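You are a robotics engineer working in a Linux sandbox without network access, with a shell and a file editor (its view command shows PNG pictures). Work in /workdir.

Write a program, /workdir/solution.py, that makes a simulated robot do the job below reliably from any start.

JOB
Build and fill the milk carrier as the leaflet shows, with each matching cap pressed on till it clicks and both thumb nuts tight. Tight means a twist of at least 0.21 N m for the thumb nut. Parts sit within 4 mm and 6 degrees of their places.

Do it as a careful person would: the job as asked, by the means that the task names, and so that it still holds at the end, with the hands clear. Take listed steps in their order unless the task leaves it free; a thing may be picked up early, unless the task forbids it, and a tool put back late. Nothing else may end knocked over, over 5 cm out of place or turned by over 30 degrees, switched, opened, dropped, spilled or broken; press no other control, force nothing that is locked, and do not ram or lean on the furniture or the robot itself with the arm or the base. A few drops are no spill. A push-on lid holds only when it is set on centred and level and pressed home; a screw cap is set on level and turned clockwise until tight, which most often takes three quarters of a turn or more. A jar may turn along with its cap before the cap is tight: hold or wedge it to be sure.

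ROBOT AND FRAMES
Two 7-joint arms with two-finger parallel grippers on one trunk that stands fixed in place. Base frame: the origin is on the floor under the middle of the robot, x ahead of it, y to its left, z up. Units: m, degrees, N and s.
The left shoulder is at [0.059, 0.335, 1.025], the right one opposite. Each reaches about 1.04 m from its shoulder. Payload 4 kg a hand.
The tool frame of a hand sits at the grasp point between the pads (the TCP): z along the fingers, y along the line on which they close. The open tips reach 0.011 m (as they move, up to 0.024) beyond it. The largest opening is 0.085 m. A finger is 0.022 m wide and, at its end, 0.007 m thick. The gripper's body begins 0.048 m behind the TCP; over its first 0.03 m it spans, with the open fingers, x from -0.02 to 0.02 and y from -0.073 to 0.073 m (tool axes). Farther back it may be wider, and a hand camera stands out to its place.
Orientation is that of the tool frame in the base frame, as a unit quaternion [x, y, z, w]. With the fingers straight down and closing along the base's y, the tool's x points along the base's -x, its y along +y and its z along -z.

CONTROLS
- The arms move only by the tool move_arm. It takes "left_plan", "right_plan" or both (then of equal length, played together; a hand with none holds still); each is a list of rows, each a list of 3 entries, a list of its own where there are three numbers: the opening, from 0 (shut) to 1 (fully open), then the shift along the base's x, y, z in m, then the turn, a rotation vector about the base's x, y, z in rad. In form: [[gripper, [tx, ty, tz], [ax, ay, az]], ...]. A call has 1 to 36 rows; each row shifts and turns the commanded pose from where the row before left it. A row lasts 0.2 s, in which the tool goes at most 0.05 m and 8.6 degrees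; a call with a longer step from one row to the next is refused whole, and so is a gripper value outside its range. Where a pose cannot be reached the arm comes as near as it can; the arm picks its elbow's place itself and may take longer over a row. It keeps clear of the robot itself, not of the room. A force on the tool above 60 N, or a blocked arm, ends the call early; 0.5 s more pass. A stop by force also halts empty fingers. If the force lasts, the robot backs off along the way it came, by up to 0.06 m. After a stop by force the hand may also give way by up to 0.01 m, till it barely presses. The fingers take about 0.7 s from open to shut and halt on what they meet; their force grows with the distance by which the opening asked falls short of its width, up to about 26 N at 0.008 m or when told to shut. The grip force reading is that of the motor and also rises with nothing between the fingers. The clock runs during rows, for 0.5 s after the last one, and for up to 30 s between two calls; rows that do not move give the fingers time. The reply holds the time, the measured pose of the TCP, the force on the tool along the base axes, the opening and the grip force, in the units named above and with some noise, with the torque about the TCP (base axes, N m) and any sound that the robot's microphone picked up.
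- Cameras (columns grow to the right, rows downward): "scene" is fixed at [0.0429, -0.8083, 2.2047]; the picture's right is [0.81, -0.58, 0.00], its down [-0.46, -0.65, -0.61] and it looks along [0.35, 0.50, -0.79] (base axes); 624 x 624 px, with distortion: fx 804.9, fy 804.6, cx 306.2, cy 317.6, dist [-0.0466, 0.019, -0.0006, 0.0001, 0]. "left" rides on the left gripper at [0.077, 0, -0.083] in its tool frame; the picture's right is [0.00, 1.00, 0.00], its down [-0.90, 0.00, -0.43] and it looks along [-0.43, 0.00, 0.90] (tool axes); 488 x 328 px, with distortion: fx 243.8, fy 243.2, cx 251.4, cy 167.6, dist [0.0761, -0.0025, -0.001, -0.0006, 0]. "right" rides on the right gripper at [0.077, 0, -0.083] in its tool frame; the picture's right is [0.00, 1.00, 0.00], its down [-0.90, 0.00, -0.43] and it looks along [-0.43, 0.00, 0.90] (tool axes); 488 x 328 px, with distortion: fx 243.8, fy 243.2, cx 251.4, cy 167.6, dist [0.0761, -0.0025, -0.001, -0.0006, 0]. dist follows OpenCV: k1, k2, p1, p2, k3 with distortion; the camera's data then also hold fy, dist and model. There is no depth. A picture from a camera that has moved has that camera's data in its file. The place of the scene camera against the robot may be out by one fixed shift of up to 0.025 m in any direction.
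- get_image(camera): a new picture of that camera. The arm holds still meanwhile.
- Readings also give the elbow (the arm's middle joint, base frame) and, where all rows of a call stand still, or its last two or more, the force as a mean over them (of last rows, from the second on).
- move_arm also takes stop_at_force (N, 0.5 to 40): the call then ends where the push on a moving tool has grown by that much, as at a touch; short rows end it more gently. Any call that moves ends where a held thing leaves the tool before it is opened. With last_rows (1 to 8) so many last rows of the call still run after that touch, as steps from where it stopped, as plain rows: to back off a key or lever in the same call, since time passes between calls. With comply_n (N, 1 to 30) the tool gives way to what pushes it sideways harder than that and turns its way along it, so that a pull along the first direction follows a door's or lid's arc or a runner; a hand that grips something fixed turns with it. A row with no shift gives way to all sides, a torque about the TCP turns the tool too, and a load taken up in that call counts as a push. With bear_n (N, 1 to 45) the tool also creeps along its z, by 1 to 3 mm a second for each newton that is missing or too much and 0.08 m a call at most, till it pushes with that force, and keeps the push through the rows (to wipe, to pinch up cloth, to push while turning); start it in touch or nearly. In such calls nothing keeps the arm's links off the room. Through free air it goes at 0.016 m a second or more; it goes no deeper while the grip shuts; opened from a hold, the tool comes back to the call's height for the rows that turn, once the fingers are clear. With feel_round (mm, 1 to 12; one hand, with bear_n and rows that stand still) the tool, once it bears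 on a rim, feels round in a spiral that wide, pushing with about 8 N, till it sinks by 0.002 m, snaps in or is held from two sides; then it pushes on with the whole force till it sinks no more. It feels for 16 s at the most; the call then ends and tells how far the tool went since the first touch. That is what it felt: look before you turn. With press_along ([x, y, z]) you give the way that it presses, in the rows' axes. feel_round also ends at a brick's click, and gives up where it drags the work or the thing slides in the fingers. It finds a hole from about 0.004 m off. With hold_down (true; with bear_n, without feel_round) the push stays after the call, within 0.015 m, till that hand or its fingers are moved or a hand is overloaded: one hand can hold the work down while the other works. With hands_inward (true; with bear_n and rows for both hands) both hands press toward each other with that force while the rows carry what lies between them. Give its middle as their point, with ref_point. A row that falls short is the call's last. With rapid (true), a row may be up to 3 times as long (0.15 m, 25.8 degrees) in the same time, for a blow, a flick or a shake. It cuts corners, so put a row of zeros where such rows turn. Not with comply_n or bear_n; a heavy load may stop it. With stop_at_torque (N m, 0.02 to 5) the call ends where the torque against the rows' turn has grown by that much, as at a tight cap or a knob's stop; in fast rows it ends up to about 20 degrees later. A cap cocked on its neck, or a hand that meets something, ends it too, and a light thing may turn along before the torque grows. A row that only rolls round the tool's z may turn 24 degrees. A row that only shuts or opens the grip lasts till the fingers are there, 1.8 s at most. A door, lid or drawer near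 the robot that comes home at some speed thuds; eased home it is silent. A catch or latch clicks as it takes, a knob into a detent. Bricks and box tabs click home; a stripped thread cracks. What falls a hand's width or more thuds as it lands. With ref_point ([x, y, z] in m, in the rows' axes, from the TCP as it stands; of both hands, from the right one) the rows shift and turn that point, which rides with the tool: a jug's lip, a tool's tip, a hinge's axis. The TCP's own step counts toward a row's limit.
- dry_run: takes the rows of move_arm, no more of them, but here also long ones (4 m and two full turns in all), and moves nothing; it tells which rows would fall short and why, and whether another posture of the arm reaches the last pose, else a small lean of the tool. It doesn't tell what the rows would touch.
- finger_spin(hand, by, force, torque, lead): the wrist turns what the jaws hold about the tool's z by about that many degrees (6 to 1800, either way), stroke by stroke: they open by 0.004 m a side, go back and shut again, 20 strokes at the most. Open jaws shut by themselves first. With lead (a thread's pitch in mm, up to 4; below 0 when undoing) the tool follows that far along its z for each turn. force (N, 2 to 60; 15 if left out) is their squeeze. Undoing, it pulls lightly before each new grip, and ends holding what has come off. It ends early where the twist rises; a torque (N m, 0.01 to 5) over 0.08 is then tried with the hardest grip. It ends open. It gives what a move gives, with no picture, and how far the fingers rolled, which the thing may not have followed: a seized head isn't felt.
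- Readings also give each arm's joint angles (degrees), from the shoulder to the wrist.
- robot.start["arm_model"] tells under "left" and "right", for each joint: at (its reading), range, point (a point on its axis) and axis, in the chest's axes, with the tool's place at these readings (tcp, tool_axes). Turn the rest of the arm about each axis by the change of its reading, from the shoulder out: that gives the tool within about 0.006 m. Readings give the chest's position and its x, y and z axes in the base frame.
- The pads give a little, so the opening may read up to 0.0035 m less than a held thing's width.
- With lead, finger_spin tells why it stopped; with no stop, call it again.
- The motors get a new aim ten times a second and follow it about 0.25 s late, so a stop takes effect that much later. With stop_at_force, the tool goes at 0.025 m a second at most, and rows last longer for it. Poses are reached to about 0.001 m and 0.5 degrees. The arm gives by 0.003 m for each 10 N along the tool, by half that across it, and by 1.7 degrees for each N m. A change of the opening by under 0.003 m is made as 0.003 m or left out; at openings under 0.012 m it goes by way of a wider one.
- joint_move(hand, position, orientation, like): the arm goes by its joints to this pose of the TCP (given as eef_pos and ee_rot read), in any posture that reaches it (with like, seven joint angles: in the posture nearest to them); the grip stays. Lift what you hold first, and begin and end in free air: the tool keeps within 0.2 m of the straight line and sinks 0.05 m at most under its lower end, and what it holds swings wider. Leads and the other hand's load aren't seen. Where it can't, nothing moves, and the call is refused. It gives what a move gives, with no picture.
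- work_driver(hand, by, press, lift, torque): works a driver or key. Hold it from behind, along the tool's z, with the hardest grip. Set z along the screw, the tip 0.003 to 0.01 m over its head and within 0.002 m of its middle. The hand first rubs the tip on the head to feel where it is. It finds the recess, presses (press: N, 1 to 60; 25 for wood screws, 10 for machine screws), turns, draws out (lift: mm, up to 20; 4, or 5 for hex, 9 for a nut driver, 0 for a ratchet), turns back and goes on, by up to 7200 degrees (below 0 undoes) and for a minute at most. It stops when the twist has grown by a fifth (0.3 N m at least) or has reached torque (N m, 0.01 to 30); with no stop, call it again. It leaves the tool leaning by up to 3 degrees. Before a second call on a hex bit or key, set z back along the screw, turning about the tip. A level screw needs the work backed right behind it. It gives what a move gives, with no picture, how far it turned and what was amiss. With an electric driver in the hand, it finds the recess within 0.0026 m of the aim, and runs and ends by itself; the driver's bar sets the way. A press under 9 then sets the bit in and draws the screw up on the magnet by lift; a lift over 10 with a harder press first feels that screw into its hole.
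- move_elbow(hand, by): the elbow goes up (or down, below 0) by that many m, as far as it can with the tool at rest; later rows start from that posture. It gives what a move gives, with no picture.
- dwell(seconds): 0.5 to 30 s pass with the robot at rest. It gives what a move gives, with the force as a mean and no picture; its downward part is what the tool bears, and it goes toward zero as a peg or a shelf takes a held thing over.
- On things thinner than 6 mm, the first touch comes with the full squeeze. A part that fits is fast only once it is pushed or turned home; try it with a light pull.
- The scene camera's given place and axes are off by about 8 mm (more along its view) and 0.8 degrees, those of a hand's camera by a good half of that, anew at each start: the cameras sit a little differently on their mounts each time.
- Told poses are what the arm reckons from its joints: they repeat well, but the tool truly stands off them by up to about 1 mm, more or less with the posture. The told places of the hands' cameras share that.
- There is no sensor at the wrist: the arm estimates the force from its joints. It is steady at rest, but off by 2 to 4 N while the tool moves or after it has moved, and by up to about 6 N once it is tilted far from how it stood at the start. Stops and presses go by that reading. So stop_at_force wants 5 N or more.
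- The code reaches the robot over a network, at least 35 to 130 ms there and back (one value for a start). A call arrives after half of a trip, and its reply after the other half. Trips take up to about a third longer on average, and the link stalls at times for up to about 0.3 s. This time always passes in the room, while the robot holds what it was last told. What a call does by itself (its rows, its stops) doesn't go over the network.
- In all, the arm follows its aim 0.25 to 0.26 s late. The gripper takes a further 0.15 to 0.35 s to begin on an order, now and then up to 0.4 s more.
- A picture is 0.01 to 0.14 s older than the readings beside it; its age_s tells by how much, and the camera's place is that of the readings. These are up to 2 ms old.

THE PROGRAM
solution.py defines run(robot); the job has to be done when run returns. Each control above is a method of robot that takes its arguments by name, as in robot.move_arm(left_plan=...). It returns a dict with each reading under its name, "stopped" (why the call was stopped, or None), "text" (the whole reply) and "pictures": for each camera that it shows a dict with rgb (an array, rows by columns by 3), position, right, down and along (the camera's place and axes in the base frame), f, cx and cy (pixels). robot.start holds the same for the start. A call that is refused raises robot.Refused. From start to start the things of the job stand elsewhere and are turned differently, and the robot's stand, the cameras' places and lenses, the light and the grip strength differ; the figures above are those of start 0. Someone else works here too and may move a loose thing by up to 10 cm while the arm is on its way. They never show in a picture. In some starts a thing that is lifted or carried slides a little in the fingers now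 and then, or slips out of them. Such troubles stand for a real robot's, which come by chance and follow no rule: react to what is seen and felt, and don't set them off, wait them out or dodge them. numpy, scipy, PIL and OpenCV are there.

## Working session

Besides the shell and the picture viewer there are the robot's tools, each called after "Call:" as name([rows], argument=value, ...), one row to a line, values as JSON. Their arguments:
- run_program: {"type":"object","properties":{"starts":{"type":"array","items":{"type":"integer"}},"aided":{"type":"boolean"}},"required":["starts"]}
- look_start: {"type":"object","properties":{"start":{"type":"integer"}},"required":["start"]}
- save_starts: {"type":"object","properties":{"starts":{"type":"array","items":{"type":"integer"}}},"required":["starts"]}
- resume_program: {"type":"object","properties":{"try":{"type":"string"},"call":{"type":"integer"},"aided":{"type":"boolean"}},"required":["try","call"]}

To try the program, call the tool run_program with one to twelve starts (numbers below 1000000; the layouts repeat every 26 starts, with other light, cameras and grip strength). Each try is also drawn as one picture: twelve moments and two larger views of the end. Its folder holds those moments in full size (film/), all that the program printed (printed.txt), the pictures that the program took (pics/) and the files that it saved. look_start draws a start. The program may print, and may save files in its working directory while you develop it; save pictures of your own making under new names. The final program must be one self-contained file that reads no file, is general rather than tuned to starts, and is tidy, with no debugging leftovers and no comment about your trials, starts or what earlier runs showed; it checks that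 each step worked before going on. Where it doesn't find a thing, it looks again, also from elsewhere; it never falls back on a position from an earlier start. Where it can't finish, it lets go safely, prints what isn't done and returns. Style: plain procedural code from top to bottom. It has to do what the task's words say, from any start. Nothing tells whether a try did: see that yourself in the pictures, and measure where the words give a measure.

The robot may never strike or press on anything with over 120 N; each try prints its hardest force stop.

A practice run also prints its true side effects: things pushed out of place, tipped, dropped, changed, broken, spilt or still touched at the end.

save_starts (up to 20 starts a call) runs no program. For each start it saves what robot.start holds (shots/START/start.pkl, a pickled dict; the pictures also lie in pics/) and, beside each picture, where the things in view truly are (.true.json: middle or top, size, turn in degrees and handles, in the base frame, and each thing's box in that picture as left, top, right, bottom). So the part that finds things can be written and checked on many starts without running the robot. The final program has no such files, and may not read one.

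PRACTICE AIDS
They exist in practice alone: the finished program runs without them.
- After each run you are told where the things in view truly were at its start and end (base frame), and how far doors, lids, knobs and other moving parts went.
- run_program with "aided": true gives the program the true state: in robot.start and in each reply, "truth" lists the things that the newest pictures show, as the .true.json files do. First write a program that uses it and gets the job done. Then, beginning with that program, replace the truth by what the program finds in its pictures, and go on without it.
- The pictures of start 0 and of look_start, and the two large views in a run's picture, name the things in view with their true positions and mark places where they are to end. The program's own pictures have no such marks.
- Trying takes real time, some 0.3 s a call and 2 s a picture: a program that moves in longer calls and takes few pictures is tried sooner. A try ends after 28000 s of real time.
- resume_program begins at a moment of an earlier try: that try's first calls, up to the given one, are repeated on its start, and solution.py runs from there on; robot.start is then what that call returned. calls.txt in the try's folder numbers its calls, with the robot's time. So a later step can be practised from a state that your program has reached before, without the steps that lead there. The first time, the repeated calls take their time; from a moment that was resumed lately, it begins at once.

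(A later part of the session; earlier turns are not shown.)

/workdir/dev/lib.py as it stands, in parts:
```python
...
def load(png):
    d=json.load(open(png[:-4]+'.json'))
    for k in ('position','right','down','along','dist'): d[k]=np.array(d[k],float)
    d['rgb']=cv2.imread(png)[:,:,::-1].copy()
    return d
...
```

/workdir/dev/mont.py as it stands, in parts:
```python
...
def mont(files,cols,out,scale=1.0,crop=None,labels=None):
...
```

View /workdir/dev/m1.png

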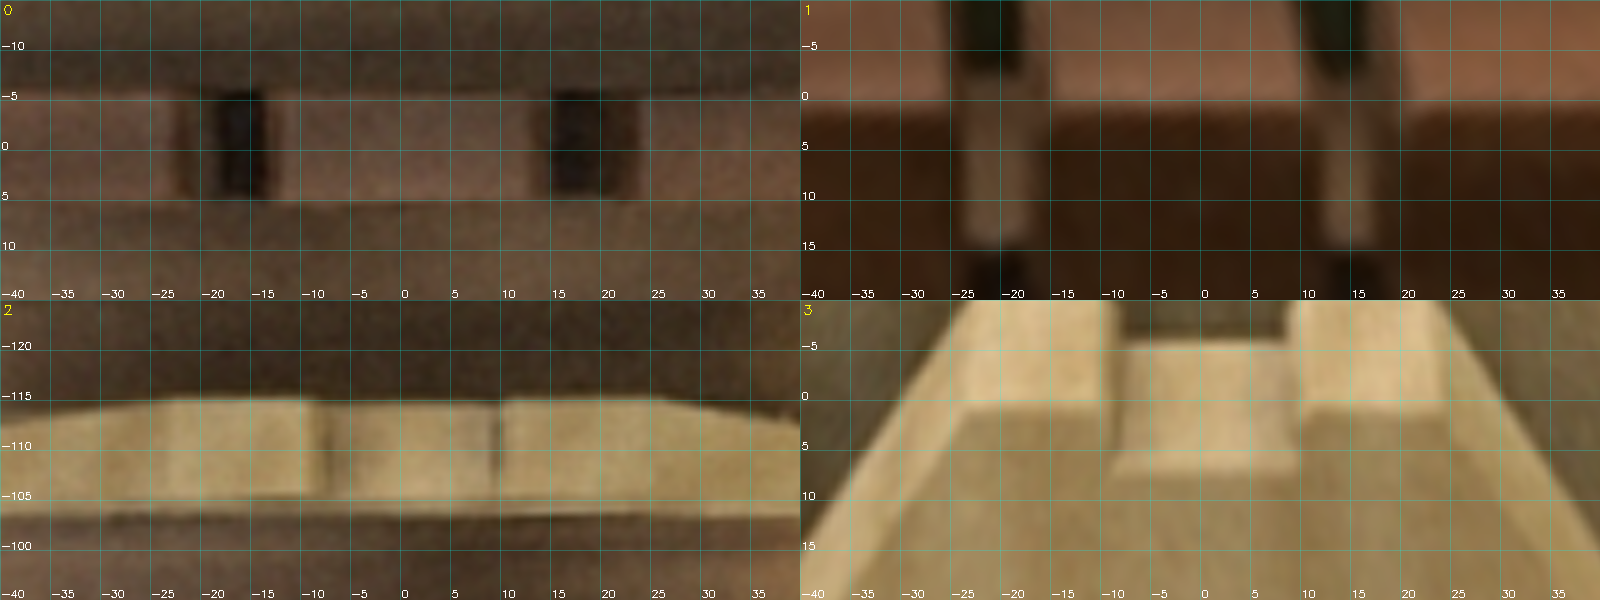

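```bash
cd /workdir; ls; cat dev/lib.py; cat dev/fit.py
```

```text
dev
pics
runs
shots
solution.py
start0
import numpy as np, cv2, json, pickle, glob, os
from scipy.spatial.transform import Rotation as Rot
from scipy.optimize import least_squares
np.set_printoptions(precision=4,suppress=True,linewidth=160)
def load(png):
    d=json.load(open(png[:-4]+'.json'))
    for k in ('position','right','down','along','dist'): d[k]=np.array(d[k],float)
    d['rgb']=cv2.imread(png)[:,:,::-1].copy()
    return d
def Rof(c): return np.array([c['right'],c['down'],c['along']]).T
def K(c): return np.array([[c['f'],0,c['cx']],[0,c['fy'],c['cy']],[0,0,1]])
def proj(c,P):
    P=np.atleast_2d(np.array(P,float));q=(P-c['position'])@Rof(c)
    x=q[:,0]/q[:,2];y=q[:,1]/q[:,2];r=x*x+y*y;k1,k2,p1,p2,k3=c['dist']
    s=1+k1*r+k2*r*r+k3*r**3
    return np.stack([c['f']*(x*s+2*p1*x*y+p2*(r+2*x*x))+c['cx'],c['fy']*(y*s+p1*(r+2*y*y)+2*p2*x*y)+c['cy']],1)
def rays(c,uv):
    uv=np.array(uv,float).reshape(-1,1,2)
    n=cv2.undistortPointsIter(uv,K(c),c['dist'],None,None,(3,30,1e-8)).reshape(-1,2)
    d=np.c_[n,np.ones(len(n))]@Rof(c).T
    return d/np.linalg.norm(d,axis=1)[:,None]
def onz(c,uv,z):
    d=rays(c,uv);return c['position']+d*((z-c['position'][2])/d[:,2])[:,None]
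def tri(cs,uvs):
    A=np.zeros((3,3));b=np.zeros(3)
    for c,uv in zip(cs,uvs):
        d=rays(c,uv)[0];M=np.eye(3)-np.outer(d,d);A+=M;b+=M@c['position']
    return np.linalg.solve(A,b)
def ortho(c,o,ex,ey,w,h,res):
    u,v=np.meshgrid(np.arange(int(w/res))*res,np.arange(int(h/res))*res)
    P=np.array(o)+u[...,None]*np.array(ex)+v[...,None]*np.array(ey)
    uv=proj(c,P.reshape(-1,3)).reshape(u.shape+(2,)).astype(np.float32)
    return cv2.remap(c['rgb'],uv[...,0],uv[...,1],cv2.INTER_CUBIC)
def tool(yaw,pitch=0,roll=0):
    """fingers lean toward heading yaw by pitch; roll about own z"""
    return Rot.from_euler('z',yaw,degrees=True)*Rot.from_euler('y',-pitch,degrees=True)*Rot.from_quat([0,1,0,0])*Rot.from_euler('z',roll,degrees=True)
CAMP=np.array([0.077,0,-0.083]);CAMA=np.array([-0.4314,0,0.9021])
class Dev:
    def __init__(s,robot): s.robot=robot;s.r=robot.start;s.g={'left':1.0,'right':1.0};s.shots=[]
    def pose(s,h): return np.array(s.r[h+'_eef_pos']),Rot.from_quat(s.r[h+'_ee_rot'])
    def go(s,h,p,R,g=None,step=0.045,quiet=False,**kw):
        if g is not None: s.g[h]=g
        p0,R0=s.pose(h)
        d=np.array(p)-p0;w=(R*R0.inv()).as_rotvec()
        n=int(max(1,np.ceil(np.linalg.norm(d)/step),np.ceil(np.degrees(np.linalg.norm(w))/8)))
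        rows=[[s.g[h],list(d/n),list(w/n)]]*n
        for i in range(0,n,36):
            s.r=r=s.robot.move_arm(**{h+'_plan':rows[i:i+36]},**kw)
            if r['stopped']: break
        p1,R1=s.pose(h)
        if not quiet: print(h,np.round(p,4),'err',np.round((p1-p)*1000,1),round(np.degrees((R1*R.inv()).magnitude()),1),r['stopped'],r['clock'],'j',r[h+'_joint angles'])
        return r
    def jgo(s,h,p,R,**kw):
        s.r=r=s.robot.joint_move(hand=h,position=list(p),orientation=list(R.as_quat()),**kw)
        p1,R1=s.pose(h)
        print('J',h,np.round(p,4),'err',np.round((p1-p)*1000,1),round(np.degrees((R1*R.inv()).magnitude()),1),r['stopped'],r['clock'],'j',r[h+'_joint angles'])
    def camgo(s,h,target,R,dist,**kw):
        c=np.array(target)-R.apply(CAMA)*dist
        return s.go(h,c-R.apply(CAMP),R,**kw)
    def shot(s,h):
        r=s.robot.get_image(camera=h);c=r['pictures'][h]
        c=dict(c);c['cam']=h
        if h!='scene': c['tcp']=s.r[h+'_eef_pos'];c['quat']=s.r[h+'_ee_rot'];c['opening']=s.r[h+'_opening'];c['joints']=s.r[h+'_joint angles']
        s.shots.append(c);pickle.dump(s.shots,open('shots.pkl','wb'))
        return c
def _still(s,h,n=2,g=None):
    if g is not None: s.g[h]=g
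    s.r=s.robot.move_arm(**{h+'_plan':[[s.g[h],[0,0,0],[0,0,0]]]*n});return s.r
Dev.still=_still
def _look(s,h,pos,target,up=(0,0,1),**kw):
    a=np.array(target,float)-pos;a/=np.linalg.norm(a);r=np.cross(a,up);r/=np.linalg.norm(r);d=np.cross(a,r)
    Rc=np.array([[0,1,0],[-0.9021,0,-0.4314],[-0.4314,0,0.9021]]).T
    R=Rot.from_matrix(np.array([r,d,a]).T@Rc.T)
    s.go(h,np.array(pos)-R.apply(CAMP),R,**kw);s.still(h);return s.shot(h)
Dev.look=_look
from lib import *
def corrected(c,x):
    R=Rof(c);d=dict(c);d['position']=c['position']+R@x[:3];Rn=R@Rot.from_rotvec(x[3:]).as_matrix()
    d['right'],d['down'],d['along']=Rn.T;return d
def sample(edges,n):
    P=[];T=[]
    for (a,b),k in zip(edges,n):
        a=np.array(a,float);b=np.array(b,float);s=(np.arange(k)+.5)/k
        P.append(a+s[:,None]*(b-a));T.append(np.tile((b-a)/np.linalg.norm(b-a),(k,1)))
    return np.vstack(P),np.vstack(T)
def measure(c,P,T,reach,mask=None):
    if 'img' not in c: c['img']=c['rgb'].astype(np.float32)
    uv=proj(c,P);t=proj(c,P+T*1e-3)-uv;t/=np.linalg.norm(t,axis=1)[:,None]+1e-9;n=np.c_[-t[:,1],t[:,0]]
    s=np.arange(-reach-1,reach+1.01,0.25)
    prof=0
    for k in (-1.5,-.5,.5,1.5):
        q=(uv[:,None]+n[:,None]*s[None,:,None]+t[:,None]*k).astype(np.float32)
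        prof=prof+cv2.remap(c['img'],q[...,0],q[...,1],cv2.INTER_CUBIC)/4
    g=np.linalg.norm(prof[:,6:]-prof[:,:-6],axis=2);ss=s[3:-3]
    i=np.clip(np.argmax(g*np.exp(-0.5*(ss/reach)**2),1),1,len(ss)-2);r=np.arange(len(i))
    for _ in range(4):
        i=np.clip(i+(g[r,i+1]>g[r,i])-((g[r,i-1]>g[r,i])&(g[r,i+1]<=g[r,i])),1,len(ss)-2)
    a,b,d=g[r,i-1],g[r,i],g[r,i+1];off=ss[i]+0.25*0.5*(a-d)/np.minimum(a-2*b+d,-1e-6)
    h,w=c['rgb'].shape[:2]
    ok=(b>12)&(b>=a)&(b>=d)&(uv[:,0]>5)&(uv[:,0]<w-6)&(uv[:,1]>5)&(uv[:,1]<h-6)
    if mask is not None: ok&=~mask[np.clip(uv[:,1].astype(int),0,h-1),np.clip(uv[:,0].astype(int),0,w-1)]
    return uv+n*off[:,None],n,ok
def rect(cx,cy,hx,hy,z,m=0.0):
    return [((cx-hx+m,cy-hy,z),(cx+hx-m,cy-hy,z)),((cx-hx+m,cy+hy,z),(cx+hx-m,cy+hy,z)),((cx-hx,cy-hy+m,z),(cx-hx,cy+hy-m,z)),((cx+hx,cy-hy+m,z),(cx+hx,cy+hy-m,z))]
def fingermask():
    m=np.zeros((328,488),np.uint8)
    cv2.fillPoly(m,[np.array([(0,300),(70,270),(140,200),(182,200),(184,250),(150,328),(0,328)]),np.array([(488,300),(440,270),(375,200),(325,200),(325,250),(370,328),(488,328)])],1)
    return m>0
def place(P,x,y,yaw):
    c,s=np.cos(yaw),np.sin(yaw);return P@np.array([[c,s,0],[-s,c,0],[0,0,1]])+[x,y,0]
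def grid(im,x0,y0,res,step=0.02,a=0.25):
    im=im[:,:,::-1].copy()
    for v in np.arange(-0.4,0.4,step):
        u=int(round((v-x0)/res));w=int(round((v-y0)/res))
        if 0<=u<im.shape[1]: im[:,u]=im[:,u]*(1-a)+np.array([255,255,0])*a;cv2.putText(im,str(int(round(v*1000))),(u+1,im.shape[0]-3),0,0.35,(255,255,255),1)
        if 0<=w<im.shape[0]: im[w]=im[w]*(1-a)+np.array([255,255,0])*a;cv2.putText(im,str(int(round(v*1000))),(1,w-1),0,0.35,(255,255,255),1)
    return im
```

View /workdir/start0/pics/000_scene.png

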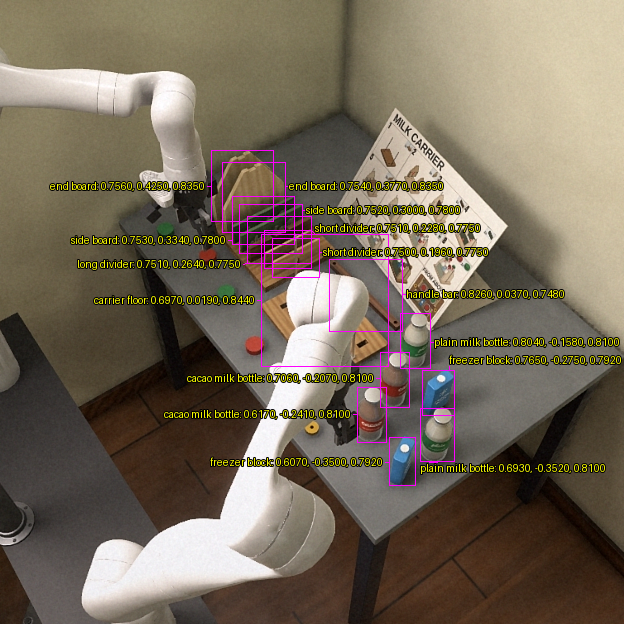

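```bash
cd /workdir; cat solution.py; cat dev/mont.py; ls runs/010_start1/pics; python -c "
import pickle,json,numpy as np
d=pickle.load(open('shots/0/start.pkl','rb'))
print(d.keys()); print(d['arm_model']['left']); print(d['pictures']['left'].keys())
print(open('shots/0/pics/000_scene.true.json').read()[:1500])
"
```

```text
import sys,time; sys.path.insert(0,'/workdir/dev')
from lib import *
def run(robot):
    D=Dev(robot);q=dict(quiet=True);t0=time.time()
    fl=[t for t in robot.start['truth'] if t['name']=='carrier floor'][0];ld=[t for t in robot.start['truth'] if t['name']=='long divider'][0]
    H=round(ld['yaw']/45)*45;F=np.array(fl['centre']);F[2]=0.75
    ex=np.array([np.cos(np.radians(H)),np.sin(np.radians(H)),0]);ey=np.array([-ex[1],ex[0],0])
    plan={0:{'right':[-0.42,-0.16],'left':[0.33,0.1]},-45:{'right':[-0.42,-0.16,0.1,0.33]},45:{'right':[-0.5],'left':[0.33,0.1,-0.16]}}[H]
    for h,s in (('left',-1),('right',1)):
        if h not in plan: continue
        p=D.pose(h)[0];p[2]=1.1
        D.go(h,p,tool(0),**q);D.go(h,p,tool(0,10,s*90),**q);D.go(h,p,tool(0,25,s*180),**q);home=p.copy()
        for o in plan[h]:
            D.camgo(h,F+ey*o-ex*0.03,tool(H,27,180),0.45,**q);D.still(h,1);D.shot(h)
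        sh=np.array([0.059,-s*0.335,0]);az=np.degrees(np.arctan2(*(F-sh)[1::-1]));far=np.linalg.norm((F-sh)[:2])>0.85
        for roll,pit in ((110,25),(180,35),(250,25)):
            D.camgo(h,F,tool(az,pit+25*far,roll),0.38+0.14*far,**q);D.still(h,1);D.shot(h)
        D.go(h,home+[0,-s*0.1,0.03],tool(0,25,180),**q)
    print('t',round(time.time()-t0),D.r['clock'],time.strftime('%X'))
import sys,cv2,numpy as np
def mont(files,cols,out,scale=1.0,crop=None,labels=None):
    ims=[]
    for i,f in enumerate(files):
        im=cv2.imread(f) if isinstance(f,str) else f
        if crop: im=im[crop[1]:crop[3],crop[0]:crop[2]]
        im=cv2.resize(im,None,fx=scale,fy=scale,interpolation=cv2.INTER_CUBIC if scale>1 else cv2.INTER_AREA)
        im=im.copy()
        cv2.putText(im,str(labels[i]) if labels else (f[-22:] if isinstance(f,str) else str(i)),(3,14),0,0.45,(0,255,255),1)
        ims.append(im)
    h=max(i.shape[0] for i in ims);w=max(i.shape[1] for i in ims)
    rows=(len(ims)+cols-1)//cols
    M=np.zeros((rows*h,cols*w,3),np.uint8)
    for k,im in enumerate(ims):
        M[k//cols*h:k//cols*h+im.shape[0],k%cols*w:k%cols*w+im.shape[1]]=im
    cv2.imwrite(out,M)
if __name__=='__main__':
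    mont(sys.argv[4:],int(sys.argv[2]),sys.argv[1],float(sys.argv[3]))
000_left.json
000_left.png
000_right.json
000_right.png
000_scene.json
000_scene.png
007_left.json
007_left.png
011_left.json
011_left.png
014_left.json
014_left.png
018_left.json
018_left.png
021_left.json
021_left.png
030_right.json
030_right.png
034_right.json
034_right.png
037_right.json
037_right.png
041_right.json
041_right.png
044_right.json
044_right.png
dict_keys(['stopped', 'text', 'clock', 'left_eef_pos', 'left_ee_rot', 'left_ft_force', 'left_ft_torque', 'left_opening', 'left_grasp_force', 'left_joint angles', 'left_elbow', 'right_eef_pos', 'right_ee_rot', 'right_ft_force', 'right_ft_torque', 'right_opening', 'right_grasp_force', 'right_joint angles', 'right_elbow', 'chest position', 'chest axes', 'pictures', 'arm_model'])
{'at': [-11.99, 29.83, -47.21, 80.54, 21.78, 78.92, 144.51], 'range': [[-175.0, 175.0], [-126.0, 126.0], [-175.0, 175.0], [2.0, 145.0], [-175.0, 175.0], [-117.0, 117.0], [-175.0, 175.0]], 'point': [[0.06, 0.33, -0.1284], [0.0589, 0.3353, 0.0], [0.1599, 0.3632, 0.1825], [0.2593, 0.3799, 0.3673], [0.4227, 0.2559, 0.3299], [0.5072, 0.1954, 0.3097], [0.5072, 0.195, 0.1422]], 'axis': [[0.0, 0.0, -1.0], [-0.2077, 0.9782, 0.0], [0.4867, 0.1033, 0.8675], [0.4816, 0.7967, -0.3651], [0.7989, -0.5704, -0.1908], [0.5809, 0.814, -0.0009], [0.0006, -0.0015, -1.0]], 'slides': [False, False, False, False, False, False, False], 'tcp': [0.5073, 0.1948, 0.0002], 'tool_axes': [[-1.0, 0.0005, -0.0006], [0.0005, 1.0, -0.0015], [0.0006, -0.0015, -1.0]]}
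dict_keys(['position', 'right', 'down', 'along', 'f', 'cx', 'cy', 'fy', 'dist', 'model', 'age_s', 'rgb'])
{"time_s": 0.0, "things": [{"name": "carrier floor", "centre": [0.697, 0.019, 0.844], "size": [0.248, 0.176, 0.209], "yaw": -92.0, "tilt": 0, "foot_top_z": [0.74, 0.949], "box": [261, 234, 388, 366]}, {"name": "end board", "centre": [0.756, 0.425, 0.835], "size": [0.016, 0.166, 0.178], "yaw": -91.0, "tilt": 0, "foot_top_z": [0.746, 0.924], "box": [211, 150, 273, 221]}, {"name": "side board", "centre": [0.753, 0.334, 0.78], "size": [0.171, 0.008, 0.07], "yaw": -1.0, "tilt": 0, "foot_top_z": [0.745, 0.815], "box": [232, 196, 294, 244]}, {"name": "short divider", "centre": [0.751, 0.228, 0.775], "size": [0.006, 0.128, 0.06], "yaw": -91.0, "tilt": 0, "foot_top_z": [0.745, 0.805], "box": [264, 230, 311, 268]}, {"name": "freezer block", "centre": [0.607, -0.35, 0.792], "size": [0.026, 0.054, 0.104], "yaw": 117.0, "tilt": 0, "foot_top_z": [0.74, 0.844], "box": [389, 437, 415, 485]}, {"name": "end board", "centre": [0.754, 0.377, 0.835], "size": [0.016, 0.166, 0.178], "yaw": -91.0, "tilt": 0, "foot_top_z": [0.746, 0.924], "box": [222, 162, 285, 232]}, {"name": "side board", "centre": [0.752, 0.3, 0.78], "size": [0.171, 0.008, 0.07], "yaw": -1.0, "tilt": 0, "foot_top_z": [0.745, 0.815], "box": [239, 204, 302, 253]}, {"name": "short divider", "centre": [0.75, 0.196, 0.775], "size": [0.006, 0.128, 0.06], "yaw": -91.0, "tilt": 0, "foot_top_z": [0.745, 0.805], "box": [272, 238, 319, 277]}, {"name": "freezer block", "centre": [0.765, -0.275, 0.792], "size": [0.026, 0.054, 0.104], "yaw": -8
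```

```bash
cd /workdir; python - <<'E'
import sys;sys.path.insert(0,'dev')
from mont import mont
import glob
mont([f'shots/{i}/pics/000_scene.png' for i in range(26)],7,'/tmp/m.png',0.45)
mont(sorted(glob.glob('runs/010_start1/pics/*.png')),3,'/tmp/m2.png',1)
E
```

```text
(no output)
```

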